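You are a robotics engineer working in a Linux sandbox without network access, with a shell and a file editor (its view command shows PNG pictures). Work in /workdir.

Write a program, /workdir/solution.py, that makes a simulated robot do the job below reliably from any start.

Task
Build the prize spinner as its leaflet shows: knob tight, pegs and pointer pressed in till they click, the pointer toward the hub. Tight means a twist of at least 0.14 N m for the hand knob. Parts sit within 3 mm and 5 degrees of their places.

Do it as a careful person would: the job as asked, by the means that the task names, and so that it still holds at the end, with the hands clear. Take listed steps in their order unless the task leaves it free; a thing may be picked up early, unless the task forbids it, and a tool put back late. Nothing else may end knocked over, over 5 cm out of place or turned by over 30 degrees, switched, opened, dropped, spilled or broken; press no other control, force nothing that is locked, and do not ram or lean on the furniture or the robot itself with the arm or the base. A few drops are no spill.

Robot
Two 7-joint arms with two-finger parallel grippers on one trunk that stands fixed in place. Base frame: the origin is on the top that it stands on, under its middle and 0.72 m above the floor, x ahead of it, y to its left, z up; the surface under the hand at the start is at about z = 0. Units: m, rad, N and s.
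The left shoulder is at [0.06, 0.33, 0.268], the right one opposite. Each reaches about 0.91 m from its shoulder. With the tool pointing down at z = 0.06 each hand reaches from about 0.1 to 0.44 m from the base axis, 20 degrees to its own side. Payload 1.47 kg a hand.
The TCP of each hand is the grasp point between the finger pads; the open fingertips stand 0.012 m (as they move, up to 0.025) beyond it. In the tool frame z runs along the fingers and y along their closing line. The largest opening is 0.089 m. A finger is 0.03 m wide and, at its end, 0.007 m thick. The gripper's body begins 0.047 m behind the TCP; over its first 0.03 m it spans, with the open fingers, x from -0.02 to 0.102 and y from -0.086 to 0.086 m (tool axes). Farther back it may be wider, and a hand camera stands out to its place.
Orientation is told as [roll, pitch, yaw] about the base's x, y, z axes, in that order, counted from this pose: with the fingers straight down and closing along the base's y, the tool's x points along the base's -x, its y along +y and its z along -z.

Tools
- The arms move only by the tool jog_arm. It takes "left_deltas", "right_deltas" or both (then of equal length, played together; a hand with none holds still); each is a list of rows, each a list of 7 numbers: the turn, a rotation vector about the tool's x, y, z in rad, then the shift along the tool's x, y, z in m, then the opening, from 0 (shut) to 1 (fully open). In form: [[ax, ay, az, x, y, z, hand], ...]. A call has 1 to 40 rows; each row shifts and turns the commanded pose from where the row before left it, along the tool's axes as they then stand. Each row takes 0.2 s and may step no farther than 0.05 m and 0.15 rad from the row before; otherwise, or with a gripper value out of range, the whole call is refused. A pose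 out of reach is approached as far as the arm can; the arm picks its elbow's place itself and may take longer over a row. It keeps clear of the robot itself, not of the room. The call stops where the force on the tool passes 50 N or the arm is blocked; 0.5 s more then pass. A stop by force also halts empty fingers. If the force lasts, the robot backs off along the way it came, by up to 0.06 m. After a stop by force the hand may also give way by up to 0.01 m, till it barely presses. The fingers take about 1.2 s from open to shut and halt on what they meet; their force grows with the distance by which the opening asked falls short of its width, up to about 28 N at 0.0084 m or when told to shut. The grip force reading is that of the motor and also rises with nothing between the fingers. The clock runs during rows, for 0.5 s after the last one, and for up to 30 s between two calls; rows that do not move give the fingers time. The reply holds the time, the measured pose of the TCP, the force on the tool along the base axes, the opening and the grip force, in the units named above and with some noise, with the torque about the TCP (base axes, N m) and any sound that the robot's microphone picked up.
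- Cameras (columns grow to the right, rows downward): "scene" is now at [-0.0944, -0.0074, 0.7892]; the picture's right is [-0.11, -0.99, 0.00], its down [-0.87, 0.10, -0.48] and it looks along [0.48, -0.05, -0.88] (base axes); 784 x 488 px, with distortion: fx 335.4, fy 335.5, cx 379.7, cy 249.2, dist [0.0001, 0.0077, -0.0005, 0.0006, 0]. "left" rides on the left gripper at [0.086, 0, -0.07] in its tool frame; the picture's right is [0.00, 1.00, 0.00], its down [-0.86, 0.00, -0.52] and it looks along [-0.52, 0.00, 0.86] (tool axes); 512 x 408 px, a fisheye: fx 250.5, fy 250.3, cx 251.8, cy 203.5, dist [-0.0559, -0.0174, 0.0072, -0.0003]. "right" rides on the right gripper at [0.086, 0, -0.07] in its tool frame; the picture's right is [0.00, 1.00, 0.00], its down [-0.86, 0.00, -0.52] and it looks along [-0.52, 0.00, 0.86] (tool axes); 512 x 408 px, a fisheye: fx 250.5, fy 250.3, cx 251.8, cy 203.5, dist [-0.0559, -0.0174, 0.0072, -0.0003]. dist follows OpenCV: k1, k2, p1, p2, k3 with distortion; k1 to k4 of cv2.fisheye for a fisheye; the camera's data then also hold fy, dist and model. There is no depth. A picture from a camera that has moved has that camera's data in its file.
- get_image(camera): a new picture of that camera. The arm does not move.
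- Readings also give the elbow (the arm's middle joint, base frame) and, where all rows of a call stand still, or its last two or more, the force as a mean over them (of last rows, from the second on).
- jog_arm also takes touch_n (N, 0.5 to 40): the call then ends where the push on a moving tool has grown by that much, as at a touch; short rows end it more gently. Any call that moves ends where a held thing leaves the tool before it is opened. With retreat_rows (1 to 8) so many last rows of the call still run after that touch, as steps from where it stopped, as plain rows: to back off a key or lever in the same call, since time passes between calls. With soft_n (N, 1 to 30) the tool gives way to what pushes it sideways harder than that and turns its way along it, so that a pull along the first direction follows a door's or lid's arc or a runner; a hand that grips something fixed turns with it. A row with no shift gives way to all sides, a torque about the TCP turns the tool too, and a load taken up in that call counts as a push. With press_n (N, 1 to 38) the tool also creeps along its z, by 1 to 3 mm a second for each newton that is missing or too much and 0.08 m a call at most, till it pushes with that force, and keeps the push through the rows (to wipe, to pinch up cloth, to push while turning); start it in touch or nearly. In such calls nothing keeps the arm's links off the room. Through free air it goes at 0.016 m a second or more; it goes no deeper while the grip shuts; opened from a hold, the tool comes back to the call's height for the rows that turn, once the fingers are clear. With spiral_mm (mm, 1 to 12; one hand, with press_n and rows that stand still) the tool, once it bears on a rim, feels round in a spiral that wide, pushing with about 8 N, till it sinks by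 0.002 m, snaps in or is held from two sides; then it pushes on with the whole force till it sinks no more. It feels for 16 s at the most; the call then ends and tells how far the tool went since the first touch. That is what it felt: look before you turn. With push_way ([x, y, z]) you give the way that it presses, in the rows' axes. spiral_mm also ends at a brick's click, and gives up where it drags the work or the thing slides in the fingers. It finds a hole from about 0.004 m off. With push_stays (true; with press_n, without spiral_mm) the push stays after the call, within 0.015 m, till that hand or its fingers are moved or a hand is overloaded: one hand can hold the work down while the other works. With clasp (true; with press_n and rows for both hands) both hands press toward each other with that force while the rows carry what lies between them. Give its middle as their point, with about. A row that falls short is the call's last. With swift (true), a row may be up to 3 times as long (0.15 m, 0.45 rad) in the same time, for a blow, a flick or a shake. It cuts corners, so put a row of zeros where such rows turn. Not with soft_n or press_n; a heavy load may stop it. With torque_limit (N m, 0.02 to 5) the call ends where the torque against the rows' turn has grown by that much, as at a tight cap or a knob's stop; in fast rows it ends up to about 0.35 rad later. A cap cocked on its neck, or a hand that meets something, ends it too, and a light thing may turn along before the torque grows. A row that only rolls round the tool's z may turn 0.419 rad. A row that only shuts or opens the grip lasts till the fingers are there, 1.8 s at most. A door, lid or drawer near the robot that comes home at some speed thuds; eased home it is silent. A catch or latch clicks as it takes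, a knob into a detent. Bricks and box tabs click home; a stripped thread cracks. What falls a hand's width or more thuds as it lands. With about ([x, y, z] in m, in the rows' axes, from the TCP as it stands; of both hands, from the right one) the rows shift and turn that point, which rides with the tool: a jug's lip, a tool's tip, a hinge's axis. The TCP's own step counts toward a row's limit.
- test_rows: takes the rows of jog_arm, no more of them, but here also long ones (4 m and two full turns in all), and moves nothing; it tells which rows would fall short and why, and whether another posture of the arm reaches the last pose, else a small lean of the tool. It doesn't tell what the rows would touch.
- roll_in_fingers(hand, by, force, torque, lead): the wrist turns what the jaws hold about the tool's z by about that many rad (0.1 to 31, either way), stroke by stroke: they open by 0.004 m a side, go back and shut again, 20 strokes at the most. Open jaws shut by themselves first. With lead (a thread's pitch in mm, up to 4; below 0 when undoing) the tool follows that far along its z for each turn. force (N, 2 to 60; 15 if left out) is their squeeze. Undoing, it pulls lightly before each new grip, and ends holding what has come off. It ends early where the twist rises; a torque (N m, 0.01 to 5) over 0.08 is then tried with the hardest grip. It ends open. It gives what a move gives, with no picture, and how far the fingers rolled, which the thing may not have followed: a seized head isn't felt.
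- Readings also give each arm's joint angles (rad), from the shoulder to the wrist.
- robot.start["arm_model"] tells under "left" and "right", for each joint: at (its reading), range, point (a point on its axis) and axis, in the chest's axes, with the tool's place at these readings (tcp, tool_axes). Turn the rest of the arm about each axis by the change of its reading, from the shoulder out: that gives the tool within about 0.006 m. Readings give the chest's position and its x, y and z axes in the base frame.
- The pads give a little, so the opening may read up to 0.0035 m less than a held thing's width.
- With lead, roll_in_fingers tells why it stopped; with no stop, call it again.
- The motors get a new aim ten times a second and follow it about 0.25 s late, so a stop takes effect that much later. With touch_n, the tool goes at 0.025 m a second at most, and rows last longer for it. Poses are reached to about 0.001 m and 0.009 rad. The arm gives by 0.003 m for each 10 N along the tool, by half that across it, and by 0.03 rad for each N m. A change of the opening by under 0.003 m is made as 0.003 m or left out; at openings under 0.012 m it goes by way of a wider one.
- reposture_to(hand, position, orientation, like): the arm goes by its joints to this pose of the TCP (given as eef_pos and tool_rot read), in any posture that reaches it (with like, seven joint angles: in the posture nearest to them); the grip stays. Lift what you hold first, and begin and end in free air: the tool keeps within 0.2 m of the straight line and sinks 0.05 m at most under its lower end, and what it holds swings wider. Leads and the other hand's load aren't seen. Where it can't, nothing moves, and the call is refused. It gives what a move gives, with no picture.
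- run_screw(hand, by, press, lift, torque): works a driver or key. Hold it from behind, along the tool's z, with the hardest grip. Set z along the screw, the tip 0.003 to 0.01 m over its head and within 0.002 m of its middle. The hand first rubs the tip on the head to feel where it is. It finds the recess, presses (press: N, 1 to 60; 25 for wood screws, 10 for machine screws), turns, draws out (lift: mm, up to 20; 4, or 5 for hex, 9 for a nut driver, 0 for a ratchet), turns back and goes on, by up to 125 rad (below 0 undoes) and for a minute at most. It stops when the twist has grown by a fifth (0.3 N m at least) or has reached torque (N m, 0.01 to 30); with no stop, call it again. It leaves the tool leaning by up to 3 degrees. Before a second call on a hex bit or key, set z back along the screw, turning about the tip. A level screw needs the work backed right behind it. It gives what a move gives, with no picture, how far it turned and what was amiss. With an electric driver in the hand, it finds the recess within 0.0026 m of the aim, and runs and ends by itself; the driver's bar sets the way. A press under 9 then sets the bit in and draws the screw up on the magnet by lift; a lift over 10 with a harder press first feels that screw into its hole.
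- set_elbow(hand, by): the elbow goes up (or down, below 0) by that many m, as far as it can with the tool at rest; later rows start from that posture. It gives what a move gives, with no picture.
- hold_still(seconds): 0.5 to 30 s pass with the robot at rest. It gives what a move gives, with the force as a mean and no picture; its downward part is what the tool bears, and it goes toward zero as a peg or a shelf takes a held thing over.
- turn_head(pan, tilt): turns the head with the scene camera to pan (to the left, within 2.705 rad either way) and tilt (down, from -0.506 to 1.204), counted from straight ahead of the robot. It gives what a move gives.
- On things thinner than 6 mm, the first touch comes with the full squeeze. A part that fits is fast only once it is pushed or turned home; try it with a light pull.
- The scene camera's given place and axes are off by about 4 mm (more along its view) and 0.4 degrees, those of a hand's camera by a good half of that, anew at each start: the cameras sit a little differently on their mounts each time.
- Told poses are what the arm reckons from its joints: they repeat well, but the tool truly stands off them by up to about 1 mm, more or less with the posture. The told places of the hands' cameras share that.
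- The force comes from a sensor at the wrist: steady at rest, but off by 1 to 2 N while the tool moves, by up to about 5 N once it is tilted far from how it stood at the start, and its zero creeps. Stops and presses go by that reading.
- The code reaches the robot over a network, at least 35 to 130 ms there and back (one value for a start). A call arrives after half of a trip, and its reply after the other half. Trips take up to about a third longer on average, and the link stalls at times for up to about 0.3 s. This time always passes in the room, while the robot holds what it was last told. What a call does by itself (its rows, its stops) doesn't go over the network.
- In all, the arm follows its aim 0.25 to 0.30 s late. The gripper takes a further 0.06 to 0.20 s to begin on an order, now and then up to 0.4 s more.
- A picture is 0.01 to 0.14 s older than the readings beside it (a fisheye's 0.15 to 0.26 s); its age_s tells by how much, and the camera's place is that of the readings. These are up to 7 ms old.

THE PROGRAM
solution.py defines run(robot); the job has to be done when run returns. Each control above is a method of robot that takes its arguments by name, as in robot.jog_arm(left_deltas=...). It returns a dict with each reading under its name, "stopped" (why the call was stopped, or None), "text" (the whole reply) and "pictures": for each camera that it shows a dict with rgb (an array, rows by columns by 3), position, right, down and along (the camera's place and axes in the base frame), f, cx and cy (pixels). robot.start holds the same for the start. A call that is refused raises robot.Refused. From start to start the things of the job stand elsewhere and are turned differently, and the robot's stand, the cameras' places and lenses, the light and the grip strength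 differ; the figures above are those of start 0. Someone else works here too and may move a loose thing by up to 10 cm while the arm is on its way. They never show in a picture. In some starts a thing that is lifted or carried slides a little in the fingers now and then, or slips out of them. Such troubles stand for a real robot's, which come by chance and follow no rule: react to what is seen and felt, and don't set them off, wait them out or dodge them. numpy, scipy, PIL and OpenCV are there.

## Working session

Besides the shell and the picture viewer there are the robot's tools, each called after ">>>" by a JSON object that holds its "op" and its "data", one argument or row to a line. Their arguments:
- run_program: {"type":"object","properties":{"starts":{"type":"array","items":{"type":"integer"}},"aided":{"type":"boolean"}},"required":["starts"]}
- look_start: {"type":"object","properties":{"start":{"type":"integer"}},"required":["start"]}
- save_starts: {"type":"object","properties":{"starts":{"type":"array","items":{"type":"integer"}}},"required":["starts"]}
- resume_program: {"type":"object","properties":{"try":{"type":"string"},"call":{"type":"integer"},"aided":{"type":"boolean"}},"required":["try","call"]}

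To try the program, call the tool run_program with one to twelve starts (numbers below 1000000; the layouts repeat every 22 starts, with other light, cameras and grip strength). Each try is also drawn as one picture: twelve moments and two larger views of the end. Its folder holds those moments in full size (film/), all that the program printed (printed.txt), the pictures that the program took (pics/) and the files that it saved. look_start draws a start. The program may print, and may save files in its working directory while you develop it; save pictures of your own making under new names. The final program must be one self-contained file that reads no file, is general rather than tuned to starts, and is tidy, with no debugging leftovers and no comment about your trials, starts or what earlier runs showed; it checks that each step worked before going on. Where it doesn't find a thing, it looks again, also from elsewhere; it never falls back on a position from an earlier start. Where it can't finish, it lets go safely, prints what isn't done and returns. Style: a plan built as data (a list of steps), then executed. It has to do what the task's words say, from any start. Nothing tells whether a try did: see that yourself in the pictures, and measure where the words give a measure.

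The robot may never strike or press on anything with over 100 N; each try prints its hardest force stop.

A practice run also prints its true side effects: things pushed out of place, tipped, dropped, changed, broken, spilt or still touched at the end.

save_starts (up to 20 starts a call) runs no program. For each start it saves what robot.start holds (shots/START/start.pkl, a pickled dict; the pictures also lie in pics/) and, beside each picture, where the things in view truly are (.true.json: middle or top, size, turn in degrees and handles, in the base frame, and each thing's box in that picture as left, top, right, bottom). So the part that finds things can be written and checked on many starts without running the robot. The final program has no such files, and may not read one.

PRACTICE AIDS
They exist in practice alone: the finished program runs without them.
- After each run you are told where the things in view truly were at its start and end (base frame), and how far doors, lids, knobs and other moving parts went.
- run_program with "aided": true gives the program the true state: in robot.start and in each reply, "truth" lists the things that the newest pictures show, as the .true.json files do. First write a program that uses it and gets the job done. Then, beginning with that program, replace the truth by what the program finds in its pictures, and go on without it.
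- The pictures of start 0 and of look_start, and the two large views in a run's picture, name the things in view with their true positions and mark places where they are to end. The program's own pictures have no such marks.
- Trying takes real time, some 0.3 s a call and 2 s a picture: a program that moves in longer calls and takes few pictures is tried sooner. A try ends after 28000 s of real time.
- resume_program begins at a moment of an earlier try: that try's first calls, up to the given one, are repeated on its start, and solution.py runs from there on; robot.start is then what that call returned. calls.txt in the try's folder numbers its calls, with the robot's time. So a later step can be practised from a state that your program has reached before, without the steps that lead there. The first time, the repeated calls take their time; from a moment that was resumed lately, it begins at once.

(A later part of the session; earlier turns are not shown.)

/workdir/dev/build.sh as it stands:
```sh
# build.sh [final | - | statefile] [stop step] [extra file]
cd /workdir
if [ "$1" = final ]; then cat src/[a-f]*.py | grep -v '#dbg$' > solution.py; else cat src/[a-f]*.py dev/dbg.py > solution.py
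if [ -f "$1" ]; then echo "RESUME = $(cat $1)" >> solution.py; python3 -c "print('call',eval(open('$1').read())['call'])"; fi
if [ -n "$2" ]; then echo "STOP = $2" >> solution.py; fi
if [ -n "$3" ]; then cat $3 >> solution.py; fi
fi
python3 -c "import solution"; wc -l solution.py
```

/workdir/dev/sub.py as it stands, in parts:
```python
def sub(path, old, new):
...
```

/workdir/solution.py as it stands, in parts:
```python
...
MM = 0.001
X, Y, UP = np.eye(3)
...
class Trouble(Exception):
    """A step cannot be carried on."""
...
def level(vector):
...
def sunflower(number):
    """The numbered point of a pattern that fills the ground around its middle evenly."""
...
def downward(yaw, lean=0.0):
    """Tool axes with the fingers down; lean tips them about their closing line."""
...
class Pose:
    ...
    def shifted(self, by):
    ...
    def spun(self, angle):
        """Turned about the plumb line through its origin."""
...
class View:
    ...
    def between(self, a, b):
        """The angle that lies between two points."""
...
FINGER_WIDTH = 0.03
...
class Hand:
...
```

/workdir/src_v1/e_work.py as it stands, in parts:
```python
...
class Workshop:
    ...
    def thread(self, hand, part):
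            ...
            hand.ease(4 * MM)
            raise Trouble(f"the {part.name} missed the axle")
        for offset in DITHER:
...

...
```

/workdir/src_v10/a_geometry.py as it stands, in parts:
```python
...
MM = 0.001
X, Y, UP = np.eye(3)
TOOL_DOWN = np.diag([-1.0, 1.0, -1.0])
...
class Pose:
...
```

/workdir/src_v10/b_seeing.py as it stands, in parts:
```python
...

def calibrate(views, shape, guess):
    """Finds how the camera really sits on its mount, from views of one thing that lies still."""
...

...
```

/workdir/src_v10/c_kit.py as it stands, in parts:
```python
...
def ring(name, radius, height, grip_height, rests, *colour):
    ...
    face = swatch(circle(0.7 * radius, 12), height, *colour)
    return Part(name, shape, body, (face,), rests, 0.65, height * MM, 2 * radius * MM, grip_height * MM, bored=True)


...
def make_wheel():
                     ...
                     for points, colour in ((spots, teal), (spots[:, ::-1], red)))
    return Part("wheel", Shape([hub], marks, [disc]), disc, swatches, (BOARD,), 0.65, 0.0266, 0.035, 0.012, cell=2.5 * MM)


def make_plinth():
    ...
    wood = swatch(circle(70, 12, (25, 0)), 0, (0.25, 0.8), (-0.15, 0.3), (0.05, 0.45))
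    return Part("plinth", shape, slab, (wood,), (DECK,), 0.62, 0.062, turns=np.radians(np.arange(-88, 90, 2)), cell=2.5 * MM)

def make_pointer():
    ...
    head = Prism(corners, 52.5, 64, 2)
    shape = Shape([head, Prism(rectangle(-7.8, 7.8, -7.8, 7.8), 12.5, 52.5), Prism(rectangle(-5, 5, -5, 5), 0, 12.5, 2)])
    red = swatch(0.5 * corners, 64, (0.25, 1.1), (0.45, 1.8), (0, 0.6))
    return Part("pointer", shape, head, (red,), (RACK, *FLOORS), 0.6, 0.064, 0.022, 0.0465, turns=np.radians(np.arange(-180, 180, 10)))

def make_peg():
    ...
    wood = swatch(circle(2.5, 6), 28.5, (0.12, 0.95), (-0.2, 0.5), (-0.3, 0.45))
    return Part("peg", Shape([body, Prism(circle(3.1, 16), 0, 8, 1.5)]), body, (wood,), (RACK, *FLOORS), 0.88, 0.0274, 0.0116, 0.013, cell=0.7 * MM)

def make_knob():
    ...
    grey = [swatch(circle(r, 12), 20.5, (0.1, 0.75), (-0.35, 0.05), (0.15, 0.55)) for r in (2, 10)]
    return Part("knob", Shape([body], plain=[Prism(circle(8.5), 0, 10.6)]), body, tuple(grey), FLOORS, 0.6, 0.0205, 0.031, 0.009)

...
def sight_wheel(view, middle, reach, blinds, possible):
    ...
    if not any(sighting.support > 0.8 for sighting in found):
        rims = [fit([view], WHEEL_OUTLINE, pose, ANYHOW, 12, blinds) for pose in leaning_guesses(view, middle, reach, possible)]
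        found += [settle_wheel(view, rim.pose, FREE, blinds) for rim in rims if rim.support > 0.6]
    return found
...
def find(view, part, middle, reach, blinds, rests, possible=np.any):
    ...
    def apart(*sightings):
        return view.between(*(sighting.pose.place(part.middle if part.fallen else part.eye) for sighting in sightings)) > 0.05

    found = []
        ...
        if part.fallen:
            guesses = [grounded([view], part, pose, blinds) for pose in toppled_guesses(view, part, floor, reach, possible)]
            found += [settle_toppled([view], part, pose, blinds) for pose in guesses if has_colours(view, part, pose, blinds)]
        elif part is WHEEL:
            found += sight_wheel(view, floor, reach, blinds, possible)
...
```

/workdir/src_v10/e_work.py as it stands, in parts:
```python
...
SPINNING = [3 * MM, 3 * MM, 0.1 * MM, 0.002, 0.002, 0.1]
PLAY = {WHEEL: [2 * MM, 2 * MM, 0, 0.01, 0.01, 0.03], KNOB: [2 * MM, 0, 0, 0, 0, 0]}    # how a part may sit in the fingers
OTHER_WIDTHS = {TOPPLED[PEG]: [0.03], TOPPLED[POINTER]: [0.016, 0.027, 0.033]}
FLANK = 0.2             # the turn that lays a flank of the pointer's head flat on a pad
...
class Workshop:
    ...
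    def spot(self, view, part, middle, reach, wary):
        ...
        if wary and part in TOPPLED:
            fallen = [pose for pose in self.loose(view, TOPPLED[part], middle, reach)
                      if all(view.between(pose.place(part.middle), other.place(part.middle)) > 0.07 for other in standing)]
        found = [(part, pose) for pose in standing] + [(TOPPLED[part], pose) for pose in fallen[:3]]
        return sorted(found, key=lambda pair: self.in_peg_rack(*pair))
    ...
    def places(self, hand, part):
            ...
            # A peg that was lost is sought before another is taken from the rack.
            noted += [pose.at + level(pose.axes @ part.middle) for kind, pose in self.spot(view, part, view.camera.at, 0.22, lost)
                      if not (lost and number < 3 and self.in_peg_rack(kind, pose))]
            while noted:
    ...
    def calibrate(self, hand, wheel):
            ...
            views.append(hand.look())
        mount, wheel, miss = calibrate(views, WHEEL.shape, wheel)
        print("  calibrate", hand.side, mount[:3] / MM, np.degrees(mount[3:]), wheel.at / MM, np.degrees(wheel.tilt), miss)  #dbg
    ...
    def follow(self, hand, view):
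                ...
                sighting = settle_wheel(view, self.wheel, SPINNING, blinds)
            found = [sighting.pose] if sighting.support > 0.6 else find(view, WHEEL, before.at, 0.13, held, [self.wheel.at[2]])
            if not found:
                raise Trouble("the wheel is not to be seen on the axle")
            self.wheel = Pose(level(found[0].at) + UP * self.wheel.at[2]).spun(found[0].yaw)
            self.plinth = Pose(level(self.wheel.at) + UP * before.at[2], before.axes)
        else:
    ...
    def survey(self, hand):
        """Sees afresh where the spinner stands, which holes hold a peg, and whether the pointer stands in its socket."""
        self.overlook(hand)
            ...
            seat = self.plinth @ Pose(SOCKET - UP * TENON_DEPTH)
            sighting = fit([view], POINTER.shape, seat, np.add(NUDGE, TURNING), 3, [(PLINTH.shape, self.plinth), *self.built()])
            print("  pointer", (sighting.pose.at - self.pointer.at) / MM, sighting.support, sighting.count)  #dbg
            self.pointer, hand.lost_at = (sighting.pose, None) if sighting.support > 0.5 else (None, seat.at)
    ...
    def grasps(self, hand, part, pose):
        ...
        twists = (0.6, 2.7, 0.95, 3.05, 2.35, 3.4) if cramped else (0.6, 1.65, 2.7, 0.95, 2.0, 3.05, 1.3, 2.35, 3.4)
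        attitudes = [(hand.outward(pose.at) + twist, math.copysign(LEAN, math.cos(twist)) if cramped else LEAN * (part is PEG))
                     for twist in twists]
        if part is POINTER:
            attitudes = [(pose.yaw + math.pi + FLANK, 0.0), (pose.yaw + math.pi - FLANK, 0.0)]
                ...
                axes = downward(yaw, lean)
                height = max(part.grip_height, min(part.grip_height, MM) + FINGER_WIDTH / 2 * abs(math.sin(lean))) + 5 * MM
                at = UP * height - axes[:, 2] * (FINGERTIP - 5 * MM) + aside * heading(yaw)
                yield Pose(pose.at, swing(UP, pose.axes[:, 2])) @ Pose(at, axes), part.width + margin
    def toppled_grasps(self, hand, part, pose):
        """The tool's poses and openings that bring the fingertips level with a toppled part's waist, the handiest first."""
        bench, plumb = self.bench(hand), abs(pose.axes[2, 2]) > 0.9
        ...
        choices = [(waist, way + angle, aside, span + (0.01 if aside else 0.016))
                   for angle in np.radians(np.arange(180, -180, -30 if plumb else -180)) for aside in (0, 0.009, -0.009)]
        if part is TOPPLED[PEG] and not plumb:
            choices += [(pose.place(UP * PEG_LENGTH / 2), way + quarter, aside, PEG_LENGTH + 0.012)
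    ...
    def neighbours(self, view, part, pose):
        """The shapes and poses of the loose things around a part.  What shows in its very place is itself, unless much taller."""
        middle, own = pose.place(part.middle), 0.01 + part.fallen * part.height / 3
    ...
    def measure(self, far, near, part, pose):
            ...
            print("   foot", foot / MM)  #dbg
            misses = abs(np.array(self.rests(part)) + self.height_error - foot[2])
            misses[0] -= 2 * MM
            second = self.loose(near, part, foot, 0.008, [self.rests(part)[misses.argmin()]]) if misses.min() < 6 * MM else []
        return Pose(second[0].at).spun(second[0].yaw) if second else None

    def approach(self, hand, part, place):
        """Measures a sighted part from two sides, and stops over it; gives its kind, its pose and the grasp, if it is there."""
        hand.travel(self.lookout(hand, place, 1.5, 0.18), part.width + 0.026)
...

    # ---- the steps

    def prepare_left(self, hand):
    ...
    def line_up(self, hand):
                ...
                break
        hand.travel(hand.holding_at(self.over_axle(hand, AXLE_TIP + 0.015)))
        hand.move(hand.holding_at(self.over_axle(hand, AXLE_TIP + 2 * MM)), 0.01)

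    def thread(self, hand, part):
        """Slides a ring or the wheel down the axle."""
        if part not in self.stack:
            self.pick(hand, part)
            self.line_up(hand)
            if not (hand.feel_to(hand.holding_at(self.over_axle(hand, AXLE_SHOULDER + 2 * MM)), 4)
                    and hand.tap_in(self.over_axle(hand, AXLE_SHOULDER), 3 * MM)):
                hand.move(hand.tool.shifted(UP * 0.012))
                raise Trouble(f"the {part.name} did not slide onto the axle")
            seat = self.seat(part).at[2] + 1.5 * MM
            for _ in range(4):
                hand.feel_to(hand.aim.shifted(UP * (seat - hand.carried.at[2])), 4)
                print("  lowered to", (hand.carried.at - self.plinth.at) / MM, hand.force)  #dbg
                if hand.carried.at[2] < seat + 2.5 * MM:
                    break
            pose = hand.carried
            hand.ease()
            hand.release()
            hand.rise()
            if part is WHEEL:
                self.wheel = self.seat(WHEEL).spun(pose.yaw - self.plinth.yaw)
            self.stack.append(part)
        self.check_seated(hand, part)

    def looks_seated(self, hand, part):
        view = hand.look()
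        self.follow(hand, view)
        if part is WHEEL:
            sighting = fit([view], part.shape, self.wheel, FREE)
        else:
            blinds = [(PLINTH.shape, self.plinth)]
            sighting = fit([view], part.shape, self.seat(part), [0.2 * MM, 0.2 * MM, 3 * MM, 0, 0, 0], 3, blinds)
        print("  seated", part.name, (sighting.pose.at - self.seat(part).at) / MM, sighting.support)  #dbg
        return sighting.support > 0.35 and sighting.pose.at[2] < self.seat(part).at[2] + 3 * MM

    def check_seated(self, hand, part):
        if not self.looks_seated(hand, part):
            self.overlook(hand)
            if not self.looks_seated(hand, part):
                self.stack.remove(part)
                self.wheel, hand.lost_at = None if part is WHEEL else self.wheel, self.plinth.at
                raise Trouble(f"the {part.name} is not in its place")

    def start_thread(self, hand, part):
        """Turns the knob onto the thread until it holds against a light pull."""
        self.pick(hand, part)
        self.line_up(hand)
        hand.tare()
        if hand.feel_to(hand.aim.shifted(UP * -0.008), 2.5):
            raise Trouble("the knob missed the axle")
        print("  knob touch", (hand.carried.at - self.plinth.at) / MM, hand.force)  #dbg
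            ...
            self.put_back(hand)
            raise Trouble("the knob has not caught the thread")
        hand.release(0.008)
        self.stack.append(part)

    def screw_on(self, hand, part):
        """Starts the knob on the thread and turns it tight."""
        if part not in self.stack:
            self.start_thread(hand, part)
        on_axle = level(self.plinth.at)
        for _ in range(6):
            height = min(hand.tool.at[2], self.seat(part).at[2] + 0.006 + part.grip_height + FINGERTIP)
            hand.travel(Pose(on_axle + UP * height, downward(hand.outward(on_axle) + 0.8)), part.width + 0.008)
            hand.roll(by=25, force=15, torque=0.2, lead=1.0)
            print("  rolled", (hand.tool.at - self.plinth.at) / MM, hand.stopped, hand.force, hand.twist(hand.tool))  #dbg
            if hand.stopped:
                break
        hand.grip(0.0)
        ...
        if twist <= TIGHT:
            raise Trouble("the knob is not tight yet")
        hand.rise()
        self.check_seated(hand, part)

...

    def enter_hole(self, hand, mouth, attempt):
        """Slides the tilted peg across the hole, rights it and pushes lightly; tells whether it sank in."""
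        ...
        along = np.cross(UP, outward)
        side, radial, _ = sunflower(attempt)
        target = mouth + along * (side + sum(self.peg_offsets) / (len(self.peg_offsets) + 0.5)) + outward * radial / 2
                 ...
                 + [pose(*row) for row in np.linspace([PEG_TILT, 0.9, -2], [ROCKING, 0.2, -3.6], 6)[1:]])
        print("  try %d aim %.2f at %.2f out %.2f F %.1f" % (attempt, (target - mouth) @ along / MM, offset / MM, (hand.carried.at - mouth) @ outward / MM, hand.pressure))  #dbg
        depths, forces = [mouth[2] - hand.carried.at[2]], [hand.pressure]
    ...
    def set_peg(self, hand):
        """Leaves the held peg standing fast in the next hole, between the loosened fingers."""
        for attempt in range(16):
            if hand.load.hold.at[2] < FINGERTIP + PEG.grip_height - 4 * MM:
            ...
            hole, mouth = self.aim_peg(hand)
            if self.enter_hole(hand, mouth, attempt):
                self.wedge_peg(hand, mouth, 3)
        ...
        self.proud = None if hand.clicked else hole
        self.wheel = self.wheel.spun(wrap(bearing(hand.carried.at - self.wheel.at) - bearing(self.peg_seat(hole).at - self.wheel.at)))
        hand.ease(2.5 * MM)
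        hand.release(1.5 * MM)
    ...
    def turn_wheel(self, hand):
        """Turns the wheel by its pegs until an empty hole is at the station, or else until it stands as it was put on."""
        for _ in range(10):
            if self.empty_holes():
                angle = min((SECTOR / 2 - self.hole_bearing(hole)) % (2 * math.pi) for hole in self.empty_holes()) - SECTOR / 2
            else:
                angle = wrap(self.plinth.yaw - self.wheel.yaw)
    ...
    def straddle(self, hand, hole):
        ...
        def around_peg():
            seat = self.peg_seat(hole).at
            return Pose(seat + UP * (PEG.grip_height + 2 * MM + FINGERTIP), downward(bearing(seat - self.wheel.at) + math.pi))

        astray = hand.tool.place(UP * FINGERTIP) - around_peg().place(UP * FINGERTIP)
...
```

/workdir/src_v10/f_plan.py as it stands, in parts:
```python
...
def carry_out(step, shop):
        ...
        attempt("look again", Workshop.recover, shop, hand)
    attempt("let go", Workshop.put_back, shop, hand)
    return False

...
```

```bash
cd /workdir && cat dev/sub.py && python3 - <<'E'
exec(open('/workdir/dev/sub.py').read())
sub('e_work.py', '''        hand.travel(hand.holding_at(self.over_axle(hand, AXLE_TIP + 0.015)))
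        hand.move(hand.holding_at(self.over_axle(hand, AXLE_TIP + 2 * MM)), 0.01)

    def thread(self, hand, part):
        """Slides a ring or the wheel down the axle."""
        if part not in self.stack:
            self.pick(hand, part)
            self.line_up(hand)
            if not (hand.feel_to(hand.holding_at(self.over_axle(hand, AXLE_SHOULDER + 2 * MM)), 4)
                    and hand.tap_in(self.over_axle(hand, AXLE_SHOULDER), 3 * MM)):
                hand.move(hand.tool.shifted(UP * 0.012))
                raise Trouble(f"the {part.name} did not slide onto the axle")
            seat = self.seat(part).at[2] + 1.5 * MM
            for _ in range(4):
                hand.feel_to(hand.aim.shifted(UP * (seat - hand.carried.at[2])), 4)
                print("  lowered to", (hand.carried.at - self.plinth.at) / MM, hand.force)  #dbg
                if hand.carried.at[2] < seat + 2.5 * MM:
                    break
            pose = hand.carried
            hand.ease()
            hand.release()
            hand.rise()
            if part is WHEEL:
                self.wheel = self.seat(WHEEL).spun(pose.yaw - self.plinth.yaw)
            self.stack.append(part)
        self.check_seated(hand, part)

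    def looks_seated(self, hand, part):
        view = hand.look()
        self.follow(hand, view)
        if part is WHEEL:
''', '''        hand.travel(hand.holding_at(self.over_axle(hand, AXLE_TIP + 0.015)))
        hand.move(hand.holding_at(self.over_axle(hand, AXLE_TIP + 2 * MM)), 0.01)

    def stack_up(self, hand, part, put_on):
        """Brings a part to the axle and has it put on.  One that slips out right over the axle is sought there first."""
        self.pick(hand, part)
        load = hand.load
        try:
            self.line_up(hand)
            put_on(hand, part)
        finally:
            pose = hand.tool @ load.hold
            if not hand.load and np.linalg.norm(level(pose.at - self.plinth.at)) < 8 * MM:
                self.stack.append(part)
                if part is WHEEL:
                    self.wheel = self.seat(WHEEL).spun(pose.yaw - self.plinth.yaw)

    def unstack(self, hand, part):
        """Notes that a part is not on the axle after all."""
        self.stack.remove(part)
        hand.lost_at = self.plinth.at
        if part is WHEEL:
            self.wheel = None
        raise Trouble(f"the {part.name} is not in its place")

    def slide_down(self, hand, part):
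        """Guides the held part down the axle to its seat, and lets go."""
        if not (hand.feel_to(hand.holding_at(self.over_axle(hand, AXLE_SHOULDER + 2 * MM)), 4)
                and hand.tap_in(self.over_axle(hand, AXLE_SHOULDER), 3 * MM)):
            hand.move(hand.tool.shifted(UP * 0.012))
            raise Trouble(f"the {part.name} did not slide onto the axle")
        seat = self.seat(part).at[2] + 1.5 * MM
        for _ in range(4):
            hand.feel_to(hand.aim.shifted(UP * (seat - hand.carried.at[2])), 4)
            print("  lowered to", (hand.carried.at - self.plinth.at) / MM, hand.force)  #dbg
            if hand.carried.at[2] < seat + 2.5 * MM:
                break
        hand.ease()
        hand.release()

    def thread(self, hand, part):
        """Puts a ring or the wheel on the axle."""
        if part not in self.stack:
            self.stack_up(hand, part, self.slide_down)
        self.check_seated(hand, part)

    def looks_seated(self, hand, part):
        """Whether a new view shows the part on its seat; clearly so, if it got there by slipping."""
        view = hand.look()
        try:
            self.follow(hand, view)
        except Trouble:
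            return False
        if part is WHEEL:
''')
sub('e_work.py', '''        return sighting.support > 0.35 and sighting.pose.at[2] < self.seat(part).at[2] + 3 * MM

    def check_seated(self, hand, part):
        if not self.looks_seated(hand, part):
            self.overlook(hand)
            if not self.looks_seated(hand, part):
                self.stack.remove(part)
                self.wheel, hand.lost_at = None if part is WHEEL else self.wheel, self.plinth.at
                raise Trouble(f"the {part.name} is not in its place")

    def start_thread(self, hand, part):
        """Turns the knob onto the thread until it holds against a light pull."""
        self.pick(hand, part)
        self.line_up(hand)
        hand.tare()
''', '''        clear = sighting.support > (0.35 if hand.lost_at is None else 0.48)
        return clear and sighting.pose.at[2] < self.seat(part).at[2] + 3 * MM

    def check_seated(self, hand, part):
        hand.rise()
        if not self.looks_seated(hand, part):
            self.overlook(hand)
            if not self.looks_seated(hand, part):
                self.unstack(hand, part)
        hand.lost_at = None

    def start_thread(self, hand, part):
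        """Turns the held knob onto the thread until it holds against a light pull, and lets go."""
        hand.tare()
''')
sub('e_work.py', '''        hand.release(0.008)
        self.stack.append(part)

    def screw_on(self, hand, part):
        """Starts the knob on the thread and turns it tight."""
        if part not in self.stack:
            self.start_thread(hand, part)
        on_axle = level(self.plinth.at)
        for _ in range(6):
            height = min(hand.tool.at[2], self.seat(part).at[2] + 0.006 + part.grip_height + FINGERTIP)
            hand.travel(Pose(on_axle + UP * height, downward(hand.outward(on_axle) + 0.8)), part.width + 0.008)
            hand.roll(''', '''        hand.release(0.008)

    def screw_on(self, hand, part):
        """Starts the knob on the thread and turns it tight."""
        if part not in self.stack:
            self.stack_up(hand, part, self.start_thread)
        on_axle = level(self.plinth.at)
        for _ in range(6):
            height = min(hand.tool.at[2], self.seat(part).at[2] + 0.006 + part.grip_height + FINGERTIP)
            hand.travel(Pose(on_axle + UP * height, downward(hand.outward(on_axle) + 0.8)), part.width + 0.008)
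            if hand.lost_at is not None:
                hand.grip(0.0)
                if abs(hand.width - part.width) > 4 * MM:
                    self.unstack(hand, part)
            hand.roll(''')
sub('e_work.py', '''            raise Trouble("the knob is not tight yet")
        hand.rise()
''', '''            raise Trouble("the knob is not tight yet")
''')
sub('e_work.py', '''            found = [sighting.pose] if sighting.support > 0.6 else find(view, WHEEL, before.at, 0.13, held, [self.wheel.at[2]])
            if not found:
''', '''            found = [sighting.pose]
            if sighting.support <= 0.6:
                found = [pose for pose in find(view, WHEEL, before.at, 0.13, held, [self.wheel.at[2]]) if pose.tilt < 0.05]
            if not found:
''')
# names
sub('b_seeing.py','def calibrate(views, shape, guess):','def fit_mount(views, shape, guess):')
sub('e_work.py','mount, wheel, miss = calibrate(views','mount, wheel, miss = fit_mount(views')
sub('e_work.py','def enter_hole(self, hand, mouth, attempt):','def enter_hole(self, hand, mouth, misses):')
sub('e_work.py','side, radial, _ = sunflower(attempt)','side, radial, _ = sunflower(misses)')
sub('e_work.py','% (attempt, (target','% (misses, (target')
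sub('e_work.py','for attempt in range(16):','for misses in range(16):')
sub('e_work.py','self.enter_hole(hand, mouth, attempt)','self.enter_hole(hand, mouth, misses)')
sub('e_work.py','''    # ---- the steps
''','''    def withdraw(self, hand):
        """Lowers what the hand still holds onto whatever is below it, lets go and clears the hand away."""
        if hand.load:
            hand.feel_to(hand.aim.shifted(UP * -hand.carried.at[2]), 2.5)
            hand.release(0.006)
        self.park(hand)

    # ---- the steps
''')
sub('f_plan.py','''    attempt("let go", Workshop.put_back, shop, hand)
''','''    attempt("put back", Workshop.put_back, shop, hand)
    attempt("let go", Workshop.withdraw, shop, hand)
''')
E
sh dev/build.sh final; python3 - <<'E'
import ast,re,collections
src=open('/workdir/solution.py').read(); t=ast.parse(src)
words=collections.Counter(re.findall(r'[A-Za-z_]\w*',src))
defs=set()
for n in ast.walk(t):
    if isinstance(n,(ast.FunctionDef,ast.ClassDef)): defs.add(n.name)
    if isinstance(n,ast.Name) and isinstance(n.ctx,ast.Store): defs.add(n.id)
    if isinstance(n,ast.Attribute) and isinstance(n.ctx,ast.Store): defs.add(n.attr)
    if isinstance(n,ast.alias): defs.add((n.asname or n.name))
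print('once:',[d for d in defs if words[d]<2])
# per-function unused locals / args
for f in ast.walk(t):
    if isinstance(f,ast.FunctionDef):
        st={n.id for n in ast.walk(f) if isinstance(n,ast.Name) and isinstance(n.ctx,ast.Store)}|{a.arg for a in f.args.args}
        ld={n.id for n in ast.walk(f) if isinstance(n,ast.Name) and isinstance(n.ctx,ast.Load)}
        u=st-ld-{'_','self'}
        if u: print(f.name,u)
attrs_st={n.attr for n in ast.walk(t) if isinstance(n,ast.Attribute) and isinstance(n.ctx,ast.Store)}
attrs_ld={n.attr for n in ast.walk(t) if isinstance(n,ast.Attribute) and isinstance(n.ctx,ast.Load)}
print('attrs never read',attrs_st-attrs_ld)
for i,l in enumerate(src.split('\n'),1):
    if len(l)>120: print(i,len(l),l.strip()[:70])
E
```

```text
def sub(path, old, new):
    path = '/workdir/src/' + path
    s = open(path).read(); assert s.count(old) == 1, (path, old, s.count(old)); open(path, 'w').write(s.replace(old, new))
1913 solution.py
once: ['__matmul__', 'X', 'run']
start_thread {'part'}
attrs never read set()
473 122 return Part("wheel", Shape([hub], marks, [disc]), disc, swatches, (BOA
480 125 return Part("plinth", shape, slab, (wood,), (DECK,), 0.62, 0.062, turn
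486 121 shape = Shape([head, Prism(rectangle(-7.8, 7.8, -7.8, 7.8), 12.5, 52.5
488 135 return Part("pointer", shape, head, (red,), (RACK, *FLOORS), 0.6, 0.06
494 148 return Part("peg", Shape([body, Prism(circle(3.1, 16), 0, 8, 1.5)]), b
500 129 return Part("knob", Shape([body], plain=[Prism(circle(8.5), 0, 10.6)])
669 128 rims = [fit([view], WHEEL_OUTLINE, pose, ANYHOW, 12, blinds) for pose 
730 126 return view.between(*(sighting.pose.place(part.middle if part.fallen e
735 124 guesses = [grounded([view], part, pose, blinds) for pose in toppled_gu
736 126 found += [settle_toppled([view], part, pose, blinds) for pose in guess
1019 123 PLAY = {WHEEL: [2 * MM, 2 * MM, 0, 0.01, 0.01, 0.03], KNOB: [2 * MM, 0
1116 123 if all(view.between(pose.place(part.middle), other.place(part.middle))
1156 130 noted += [pose.at + level(pose.axes @ part.middle) for kind, pose in s
1185 123 found = [pose for pose in find(view, WHEEL, before.at, 0.13, held, [se
1203 121 """Sees afresh where the spinner stands, which holes hold a peg, and w
1223 128 sighting = fit([view], POINTER.shape, seat, np.add(NUDGE, TURNING), 3,
1249 127 attitudes = [(hand.outward(pose.at) + twist, math.copysign(LEAN, math.
1258 123 height = max(part.grip_height, min(part.grip_height, MM) + FINGER_WIDT
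1263 124 """The tool's poses and openings that bring the fingertips level with 
1273 121 for angle in np.radians(np.arange(180, -180, -30 if plumb else -180)) 
1295 130 """The shapes and poses of the loose things around a part.  What shows
1325 126 second = self.loose(near, part, foot, 0.008, [self.rests(part)[misses.
1329 128 """Measures a sighted part from two sides, and stops over it; gives it
1487 121 """Brings a part to the axle and has it put on.  One that slips out ri
1687 134 self.wheel = self.wheel.spun(wrap(bearing(hand.carried.at - self.wheel
1728 122 """Turns the wheel by its pegs until an empty hole is at the station, 
1731 127 angle = min((SECTOR / 2 - self.hole_bearing(hole)) % (2 * math.pi) for
1747 126 return Pose(seat + UP * (PEG.grip_height + 2 * MM + FINGERTIP), downwa
```

```bash
cd /workdir && python3 - <<'E'
exec(open('/workdir/dev/sub.py').read())
sub('a_geometry.py','X, Y, UP = np.eye(3)','Y, UP = np.eye(3)[1:]')
sub('c_kit.py','''    return Part("wheel", Shape([hub], marks, [disc]), disc, swatches, (BOARD,), 0.65, 0.0266, 0.035, 0.012, cell=2.5 * MM)''',
'''    return Part("wheel", Shape([hub], marks, [disc]), disc, swatches, rests=(BOARD,), clarity=0.65,
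                height=0.0266, width=0.035, grip_height=0.012, cell=2.5 * MM)''')
sub('c_kit.py','''    return Part("plinth", shape, slab, (wood,), (DECK,), 0.62, 0.062, turns=np.radians(np.arange(-88, 90, 2)), cell=2.5 * MM)''',
'''    return Part("plinth", shape, slab, (wood,), rests=(DECK,), clarity=0.62,
                height=0.062, turns=np.radians(np.arange(-88, 90, 2)), cell=2.5 * MM)''')
sub('c_kit.py','''    shape = Shape([head, Prism(rectangle(-7.8, 7.8, -7.8, 7.8), 12.5, 52.5), Prism(rectangle(-5, 5, -5, 5), 0, 12.5, 2)])
''','''    post, tenon = Prism(rectangle(-7.8, 7.8, -7.8, 7.8), 12.5, 52.5), Prism(rectangle(-5, 5, -5, 5), 0, 12.5, 2)
''')
sub('c_kit.py','''    return Part("pointer", shape, head, (red,), (RACK, *FLOORS), 0.6, 0.064, 0.022, 0.0465, turns=np.radians(np.arange(-180, 180, 10)))''',
'''    return Part("pointer", Shape([head, post, tenon]), head, (red,), rests=(RACK, *FLOORS), clarity=0.6,
                height=0.064, width=0.022, grip_height=0.0465, turns=np.radians(np.arange(-180, 180, 10)))''')
sub('c_kit.py','''    return Part("peg", Shape([body, Prism(circle(3.1, 16), 0, 8, 1.5)]), body, (wood,), (RACK, *FLOORS), 0.88, 0.0274, 0.0116, 0.013, cell=0.7 * MM)''',
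'''    return Part("peg", Shape([body, Prism(circle(3.1, 16), 0, 8, 1.5)]), body, (wood,), rests=(RACK, *FLOORS),
                clarity=0.88, height=0.0274, width=0.0116, grip_height=0.013, cell=0.7 * MM)''')
sub('c_kit.py','''    return Part("knob", Shape([body], plain=[Prism(circle(8.5), 0, 10.6)]), body, tuple(grey), FLOORS, 0.6, 0.0205, 0.031, 0.009)''',
'''    return Part("knob", Shape([body], plain=[Prism(circle(8.5), 0, 10.6)]), body, tuple(grey), rests=FLOORS,
                clarity=0.6, height=0.0205, width=0.031, grip_height=0.009)''')
sub('c_kit.py','''    return Part(name, shape, body, (face,), rests, 0.65, height * MM, 2 * radius * MM, grip_height * MM, bored=True)''',
'''    return Part(name, shape, body, (face,), rests=rests, clarity=0.65,
                height=height * MM, width=2 * radius * MM, grip_height=grip_height * MM, bored=True)''')
sub('c_kit.py','''        rims = [fit([view], WHEEL_OUTLINE, pose, ANYHOW, 12, blinds) for pose in leaning_guesses(view, middle, reach, possible)]
''','''        rims = [fit([view], WHEEL_OUTLINE, pose, ANYHOW, 12, blinds)
                for pose in leaning_guesses(view, middle, reach, possible)]
''')
sub('c_kit.py','''        return view.between(*(sighting.pose.place(part.middle if part.fallen else part.eye) for sighting in sightings)) > 0.05
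''','''        point = part.middle if part.fallen else part.eye
        return view.between(*(sighting.pose.place(point) for sighting in sightings)) > 0.05
''')
sub('c_kit.py','''            guesses = [grounded([view], part, pose, blinds) for pose in toppled_guesses(view, part, floor, reach, possible)]
            found += [settle_toppled([view], part, pose, blinds) for pose in guesses if has_colours(view, part, pose, blinds)]
''','''            for guess in toppled_guesses(view, part, floor, reach, possible):
                pose = grounded([view], part, guess, blinds)
                if has_colours(view, part, pose, blinds):
                    found.append(settle_toppled([view], part, pose, blinds))
''')
sub('e_work.py','''PLAY = {WHEEL: [2 * MM, 2 * MM, 0, 0.01, 0.01, 0.03], KNOB: [2 * MM, 0, 0, 0, 0, 0]}    # how a part may sit in the fingers
''','''PLAY = {WHEEL: [2 * MM, 2 * MM, 0, 0.01, 0.01, 0.03], KNOB: [2 * MM, 0, 0, 0, 0, 0]}    # in the fingers
''')
sub('e_work.py','''            fallen = [pose for pose in self.loose(view, TOPPLED[part], middle, reach)
                      if all(view.between(pose.place(part.middle), other.place(part.middle)) > 0.07 for other in standing)]
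''','''            taken = [pose.place(part.middle) for pose in standing]
            fallen = [pose for pose in self.loose(view, TOPPLED[part], middle, reach)
                      if all(view.between(pose.place(part.middle), other) > 0.07 for other in taken)]
''')
sub('e_work.py','''            noted += [pose.at + level(pose.axes @ part.middle) for kind, pose in self.spot(view, part, view.camera.at, 0.22, lost)
''','''            noted += [pose.at + level(pose.axes @ part.middle)
                      for kind, pose in self.spot(view, part, view.camera.at, 0.22, lost)
''')
sub('e_work.py','''                found = [pose for pose in find(view, WHEEL, before.at, 0.13, held, [self.wheel.at[2]]) if pose.tilt < 0.05]
''','''                found = find(view, WHEEL, before.at, 0.13, held, [self.wheel.at[2]])
                found = [pose for pose in found if pose.tilt < 0.05]
''')
sub('e_work.py','''"""Sees afresh where the spinner stands, which holes hold a peg, and whether the pointer stands in its socket."""''',
'''"""Sees afresh where the spinner stands, which holes hold a peg, and whether the pointer is in its socket."""''')
sub('e_work.py','''            sighting = fit([view], POINTER.shape, seat, np.add(NUDGE, TURNING), 3, [(PLINTH.shape, self.plinth), *self.built()])
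''','''            blinds = [(PLINTH.shape, self.plinth), *self.built()]
            sighting = fit([view], POINTER.shape, seat, np.add(NUDGE, TURNING), 3, blinds)
''')
sub('e_work.py','''        attitudes = [(hand.outward(pose.at) + twist, math.copysign(LEAN, math.cos(twist)) if cramped else LEAN * (part is PEG))
                     for twist in twists]
''','''        leans = [math.copysign(LEAN, math.cos(twist)) if cramped else LEAN * (part is PEG) for twist in twists]
        attitudes = [(hand.outward(pose.at) + twist, lean) for twist, lean in zip(twists, leans)]
''')
sub('e_work.py','''                height = max(part.grip_height, min(part.grip_height, MM) + FINGER_WIDTH / 2 * abs(math.sin(lean))) + 5 * MM
''','''                dip = FINGER_WIDTH / 2 * abs(math.sin(lean))
                height = max(part.grip_height, min(part.grip_height, MM) + dip) + 5 * MM
''')
sub('e_work.py','''"""The tool's poses and openings that bring the fingertips level with a toppled part's waist, the handiest first."""''',
'''"""The tool's poses and openings that bring the fingertips to a toppled part's waist, the handiest first."""''')
sub('e_work.py','''                   for angle in np.radians(np.arange(180, -180, -30 if plumb else -180)) for aside in (0, 0.009, -0.009)]
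''','''                   for angle in np.radians(np.arange(180, -180, -30 if plumb else -180))
                   for aside in (0, 0.009, -0.009)]
''')
sub('e_work.py','''"""The shapes and poses of the loose things around a part.  What shows in its very place is itself, unless much taller."""''',
'''"""The shapes and poses of the loose things around a part.

        What shows in the part's very place is the part itself, unless it is much taller.
        """''')
sub('e_work.py','''            misses = abs(np.array(self.rests(part)) + self.height_error - foot[2])
            misses[0] -= 2 * MM
            second = self.loose(near, part, foot, 0.008, [self.rests(part)[misses.argmin()]]) if misses.min() < 6 * MM else []
''','''            rests = self.rests(part)
            misses = abs(np.array(rests) + self.height_error - foot[2])
            misses[0] -= 2 * MM
            second = self.loose(near, part, foot, 0.008, [rests[misses.argmin()]]) if misses.min() < 6 * MM else []
''')
sub('e_work.py','''"""Measures a sighted part from two sides, and stops over it; gives its kind, its pose and the grasp, if it is there."""''',
'''"""Measures a sighted part from two sides and stops over it; gives its kind, pose and grasp if it is there."""''')
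sub('e_work.py','''"""Brings a part to the axle and has it put on.  One that slips out right over the axle is sought there first."""''',
'''"""Brings a part to the axle and puts it on.  One that slips out over the axle is sought there first."""''')
sub('e_work.py','''        self.wheel = self.wheel.spun(wrap(bearing(hand.carried.at - self.wheel.at) - bearing(self.peg_seat(hole).at - self.wheel.at)))
''','''        felt, seen = (bearing(point - self.wheel.at) for point in (hand.carried.at, self.peg_seat(hole).at))
        self.wheel = self.wheel.spun(wrap(felt - seen))
''')
sub('e_work.py','''"""Turns the wheel by its pegs until an empty hole is at the station, or else until it stands as it was put on."""''',
'''"""Turns the wheel by its pegs until an empty hole is at the station, or else until it stands as at first."""''')
sub('e_work.py','''                angle = min((SECTOR / 2 - self.hole_bearing(hole)) % (2 * math.pi) for hole in self.empty_holes()) - SECTOR / 2
''','''                angle = min((SECTOR / 2 - self.hole_bearing(hole)) % (2 * math.pi) - SECTOR / 2
                            for hole in self.empty_holes())
''')
sub('e_work.py','''            return Pose(seat + UP * (PEG.grip_height + 2 * MM + FINGERTIP), downward(bearing(seat - self.wheel.at) + math.pi))
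''','''            axes = downward(bearing(seat - self.wheel.at) + math.pi)
            return Pose(seat + UP * (PEG.grip_height + 2 * MM + FINGERTIP), axes)
''')
sub('e_work.py','raise Trouble("the knob missed the axle")','raise Trouble(f"the {part.name} missed the axle")')
sub('e_work.py','raise Trouble("the knob has not caught the thread")','raise Trouble(f"the {part.name} has not caught the thread")')
E
cat > dev/lint.py <<'E'
import ast,re,collections
src=open('/workdir/solution.py').read(); t=ast.parse(src)
words=collections.Counter(re.findall(r'[A-Za-z_]\w*',src))
defs=set()
for n in ast.walk(t):
    if isinstance(n,(ast.FunctionDef,ast.ClassDef)): defs.add(n.name)
    if isinstance(n,ast.Name) and isinstance(n.ctx,ast.Store): defs.add(n.id)
    if isinstance(n,ast.Attribute) and isinstance(n.ctx,ast.Store): defs.add(n.attr)
    if isinstance(n,ast.alias): defs.add((n.asname or n.name))
print('once:',[d for d in defs if words[d]<2])
import builtins
known=defs|set(dir(builtins))|{a.arg for n in ast.walk(t) if isinstance(n,ast.arguments) for a in n.args+n.kwonlyargs+[x for x in (n.vararg,n.kwarg) if x]}|{n.name for n in ast.walk(t) if isinstance(n,ast.ExceptHandler)}
print('undefined',{n.id for n in ast.walk(t) if isinstance(n,ast.Name)}-known)
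for f in ast.walk(t):
    if isinstance(f,ast.FunctionDef):
        st={n.id for n in ast.walk(f) if isinstance(n,ast.Name) and isinstance(n.ctx,ast.Store)}|{a.arg for a in f.args.args}
        ld={n.id for n in ast.walk(f) if isinstance(n,ast.Name) and isinstance(n.ctx,ast.Load)}
        u=st-ld-{'_','self'}
        if u: print(f.name,u)
for i,l in enumerate(src.split('\n'),1):
    if len(l)>120: print(i,len(l),l.strip()[:70])
print([l.strip() for l in src.split('\n') if 'print(' in l or 'open(' in l])
E
sh dev/build.sh final; python3 dev/lint.py; grep -n "\bX\b" dev/*.py | cut -c1-80 | head
```

```text
1936 solution.py
once: ['__matmul__', 'run']
undefined set()
['print(f"{name}: {trouble}")', 'print("Not done: " + "; ".join(left.name for left in PLAN[number:]))', 'print("The spinner is built.")']
dev/t1.py:18:                if k=='pointer': pose=pose.shifted(X*.0065)
dev/x3.py:11:    for k in list(range(0,16))+list(range(14,-1,-1)): go(X*.25*k)
dev/x3.py:13:    for k in list(range(0,9))+list(range(7,-1,-1)): go(O,X*2.5*k)
dev/x3.py:16:    for k in range(1,6): go(-UP*6-Y*4,X*40*k)
dev/x9.py:10:        s=clearest(fit([v],TOPPLED.shape,Pose(level(np.array(t['cen
```

```bash
cd /workdir && cat > dev/e_axle.py <<'E'

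import random
DONE = set()
def _dropping(skill):
    def wrapped(shop, hand, part):
        if part not in DONE:
            DONE.add(part)
            up = random.choice([0, 0, 0.008, -0.003 * (part is not KNOB)])
            hand.feel_to(hand.aim.shifted(UP * (up + 1e-4)), 4)
            hand.load = None; hand.lost_at = hand.tool.at
            hand.grip(part.width + 0.006); time.sleep(1.0)
            tr = hand.robot.r.get_image(camera=hand.side).get('truth', []); hand.robot.calls += 1
            print("DROP", part.name, up, [(np.round(np.array(t['centre']) * 1000).astype(int).tolist(), t['tilt']) for t in tr if part.name == t['name'].split()[-1]], shop.plinth.at / MM)
            raise Trouble(f"the {part.name} slipped out of the fingers")
        return skill(shop, hand, part)
    return wrapped
Workshop.slide_down = _dropping(Workshop.slide_down)
Workshop.start_thread = _dropping(Workshop.start_thread)
_run0 = _run
def _run(robot):
    random.seed(int(robot.start['right_eef_pos'][0] * 1e4))
    _run0(robot)
E
sh dev/build.sh - 8 dev/e_axle.py
```

```text
2065 solution.py
```

>>> {"op": "run_program", "data": {
  "starts": [1,2,3,4],
  "aided": true
}}

```text
start 1: the program ran to its end; ended at 400 s after 182 calls; force stops 0; side effects: none; picture: runs/070_start1/film.png
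truly, at the start (base frame, m): spinner plinth middle [0.296, -0.073, 0.055], turned -91.0 degrees; axle collar middle [0.229, 0.334, 0.019], turned -91.0 degrees; thrust bearing middle [0.227, 0.259, 0.017], turned -91.0 degrees; thick washer middle [0.354, -0.392, 0.022], turned -91.0 degrees; painted wheel middle [0.401, 0.278, 0.026], turned -91.0 degrees; wheel peg middle [0.213, -0.216, 0.029], turned -1.0 degrees; wheel peg middle [0.211, -0.274, 0.029], turned -1.0 degrees; wheel peg middle [0.21, -0.332, 0.029], turned -1.0 degrees; wheel peg middle [0.209, -0.39, 0.029], turned -1.0 degrees; wheel peg middle [0.273, -0.217, 0.029], turned -1.0 degrees; wheel peg middle [0.271, -0.275, 0.029], turned -1.0 degrees; wheel peg middle [0.27, -0.333, 0.029], turned -1.0 degrees; wheel peg middle [0.269, -0.391, 0.029], turned -1.0 degrees; hand knob middle [0.356, -0.314, 0.023], turned -1.0 degrees; wheel pointer middle [0.356, -0.234, 0.046], turned -91.0 degrees; spinner board middle [0.337, -0.024, 0.013], turned -91.0 degrees
truly, at the end (base frame, m): spinner plinth middle [0.295, -0.073, 0.055], turned -91.0 degrees; thick washer middle [0.27, -0.072, 0.088], turned -142.0 degrees; painted wheel middle [0.27, -0.072, 0.072], turned -90.0 degrees; wheel peg middle [0.213, -0.216, 0.029], turned -1.0 degrees; wheel peg middle [0.211, -0.274, 0.029], turned -1.0 degrees; wheel peg middle [0.21, -0.332, 0.029], turned -1.0 degrees; wheel peg middle [0.209, -0.39, 0.029], turned -1.0 degrees; wheel peg middle [0.273, -0.217, 0.029], turned -1.0 degrees; wheel peg middle [0.271, -0.275, 0.029], turned -1.0 degrees; wheel peg middle [0.27, -0.333, 0.029], turned -1.0 degrees; wheel peg middle [0.269, -0.391, 0.029], turned -1.0 degrees; hand knob middle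 [0.27, -0.072, 0.102], turned 94.0 degrees; wheel pointer middle [0.356, -0.234, 0.046], turned -91.0 degrees; spinner board middle [0.337, -0.024, 0.013], turned -91.0 degrees; leaflet middle [0.632, 0.17, 0.133], turned -90.0 degrees; leaflet middle [0.626, -0.294, 0.133], turned -90.0 degrees

start 2: the program ran to its end; ended at 1269 s after 640 calls; force stops 0; side effects: none; picture: runs/070_start2/film.png
truly, at the start (base frame, m): spinner plinth middle [0.323, -0.092, 0.055], turned -90.0 degrees; axle collar middle [0.249, 0.313, 0.019], turned -90.0 degrees; thrust bearing middle [0.249, 0.238, 0.017], turned -90.0 degrees; thick washer middle [0.388, -0.41, 0.022], turned -90.0 degrees; painted wheel middle [0.422, 0.261, 0.026], turned -90.0 degrees; wheel peg middle [0.243, -0.237, 0.029], turned 0.0 degrees; wheel peg middle [0.243, -0.295, 0.029], turned 0.0 degrees; wheel peg middle [0.243, -0.353, 0.029], turned 0.0 degrees; wheel peg middle [0.243, -0.411, 0.029], turned 0.0 degrees; wheel peg middle [0.303, -0.237, 0.029], turned 0.0 degrees; wheel peg middle [0.303, -0.295, 0.029], turned 0.0 degrees; wheel peg middle [0.303, -0.353, 0.029], turned 0.0 degrees; wheel peg middle [0.303, -0.411, 0.029], turned 0.0 degrees; hand knob middle [0.388, -0.332, 0.023], turned 0.0 degrees; wheel pointer middle [0.387, -0.252, 0.046], turned -90.0 degrees; spinner board middle [0.364, -0.042, 0.013], turned -90.0 degrees
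truly, at the end (base frame, m): spinner plinth middle [0.324, -0.093, 0.055], turned -90.0 degrees; thick washer middle [0.299, -0.093, 0.088], turned -158.0 degrees; painted wheel middle [0.299, -0.092, 0.072], turned -89.0 degrees; wheel peg middle [0.243, -0.237, 0.029], turned 0.0 degrees; wheel peg middle [0.243, -0.295, 0.029], turned 0.0 degrees; wheel peg middle [0.243, -0.353, 0.029], turned 0.0 degrees; wheel peg middle [0.243, -0.411, 0.029], turned 0.0 degrees; wheel peg middle [0.303, -0.237, 0.029], turned 0.0 degrees; wheel peg middle [0.303, -0.295, 0.029], turned 0.0 degrees; wheel peg middle [0.303, -0.353, 0.029], turned 0.0 degrees; wheel peg middle [0.303, -0.411, 0.029], turned 0.0 degrees; hand knob middle [0.299, -0.093, 0.102], turned 95.0 degrees; wheel pointer middle [0.387, -0.252, 0.046], turned -90.0 degrees; spinner board middle [0.364, -0.042, 0.013], turned -90.0 degrees; leaflet middle [0.632, 0.17, 0.133], turned -90.0 degrees; leaflet middle [0.632, -0.27, 0.133], turned -90.0 degrees

start 3: the program ran to its end; ended at 560 s after 323 calls; force stops 0; side effects: none; picture: runs/070_start3/film.png
truly, at the start (base frame, m): spinner plinth middle [0.299, -0.072, 0.055], turned -91.0 degrees; axle collar middle [0.229, 0.334, 0.019], turned -91.0 degrees; thrust bearing middle [0.228, 0.259, 0.017], turned -91.0 degrees; thick washer middle [0.359, -0.391, 0.022], turned -91.0 degrees; painted wheel middle [0.402, 0.28, 0.026], turned -91.0 degrees; wheel peg middle [0.217, -0.216, 0.029], turned -1.0 degrees; wheel peg middle [0.216, -0.274, 0.029], turned -1.0 degrees; wheel peg middle [0.215, -0.332, 0.029], turned -1.0 degrees; wheel peg middle [0.214, -0.39, 0.029], turned -1.0 degrees; wheel peg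 middle [0.277, -0.217, 0.029], turned -1.0 degrees; wheel peg middle [0.276, -0.275, 0.029], turned -1.0 degrees; wheel peg middle [0.275, -0.333, 0.029], turned -1.0 degrees; wheel peg middle [0.274, -0.391, 0.029], turned -1.0 degrees; hand knob middle [0.36, -0.313, 0.023], turned -1.0 degrees; wheel pointer middle [0.36, -0.233, 0.046], turned -91.0 degrees; spinner board middle [0.339, -0.023, 0.013], turned -91.0 degrees
truly, at the end (base frame, m): spinner plinth middle [0.299, -0.072, 0.055], turned -91.0 degrees; axle collar middle [0.274, -0.072, 0.043], turned -113.0 degrees; thrust bearing middle [0.274, -0.072, 0.055], turned -104.0 degrees; thick washer middle [0.359, -0.391, 0.022], turned -91.0 degrees; painted wheel middle [0.402, 0.28, 0.026], turned -91.0 degrees; wheel peg middle [0.217, -0.216, 0.029], turned -1.0 degrees; wheel peg middle [0.216, -0.274, 0.029], turned -1.0 degrees; wheel peg middle [0.215, -0.332, 0.029], turned -1.0 degrees; wheel peg middle [0.214, -0.39, 0.029], turned -1.0 degrees; wheel peg middle [0.277, -0.217, 0.029], turned -1.0 degrees; wheel peg middle [0.276, -0.275, 0.029], turned -1.0 degrees; wheel peg middle [0.275, -0.333, 0.029], turned -1.0 degrees; wheel peg middle [0.274, -0.391, 0.029], turned -1.0 degrees; hand knob middle [0.36, -0.313, 0.023], turned -1.0 degrees; wheel pointer middle [0.36, -0.233, 0.046], turned -91.0 degrees; leaflet middle [0.632, 0.22, 0.133], turned -90.0 degrees

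start 4: the program ran to its end; ended at 423 s after 191 calls; force stops 0; side effects: none; picture: runs/070_start4/film.png
truly, at the start (base frame, m): spinner plinth middle [0.322, -0.085, 0.055], turned -90.0 degrees; axle collar middle [0.246, 0.32, 0.019], turned -90.0 degrees; thrust bearing middle [0.246, 0.245, 0.017], turned -90.0 degrees; thick washer middle [0.388, -0.403, 0.022], turned -90.0 degrees; painted wheel middle [0.419, 0.268, 0.026], turned -90.0 degrees; wheel peg middle [0.242, -0.23, 0.029], turned 0.0 degrees; wheel peg middle [0.243, -0.288, 0.029], turned 0.0 degrees; wheel peg middle [0.243, -0.346, 0.029], turned 0.0 degrees; wheel peg middle [0.243, -0.404, 0.029], turned 0.0 degrees; wheel peg middle [0.302, -0.23, 0.029], turned 0.0 degrees; wheel peg middle [0.303, -0.288, 0.029], turned 0.0 degrees; wheel peg middle [0.303, -0.346, 0.029], turned 0.0 degrees; wheel peg middle [0.303, -0.404, 0.029], turned 0.0 degrees; hand knob middle [0.388, -0.325, 0.023], turned 0.0 degrees; wheel pointer middle [0.386, -0.245, 0.046], turned -90.0 degrees; spinner board middle [0.362, -0.035, 0.013], turned -90.0 degrees
truly, at the end (base frame, m): spinner plinth middle [0.322, -0.085, 0.055], turned -90.0 degrees; thick washer middle [0.297, -0.085, 0.088], turned -148.0 degrees; painted wheel middle [0.297, -0.086, 0.072], turned -91.0 degrees; wheel peg middle [0.242, -0.23, 0.029], turned 0.0 degrees; wheel peg middle [0.243, -0.288, 0.029], turned 0.0 degrees; wheel peg middle [0.243, -0.346, 0.029], turned 0.0 degrees; wheel peg middle [0.243, -0.404, 0.029], turned 0.0 degrees; wheel peg middle [0.302, -0.23, 0.029], turned 0.0 degrees; wheel peg middle [0.303, -0.288, 0.029], turned 0.0 degrees; wheel peg middle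 [0.303, -0.346, 0.029], turned 0.0 degrees; wheel peg middle [0.303, -0.404, 0.029], turned 0.0 degrees; hand knob middle [0.297, -0.085, 0.102], turned 97.0 degrees; wheel pointer middle [0.386, -0.245, 0.046], turned -90.0 degrees; spinner board middle [0.362, -0.035, 0.013], turned -90.0 degrees; leaflet middle [0.632, 0.17, 0.133], turned -90.0 degrees; leaflet middle [0.632, -0.27, 0.133], turned -90.0 degrees
```

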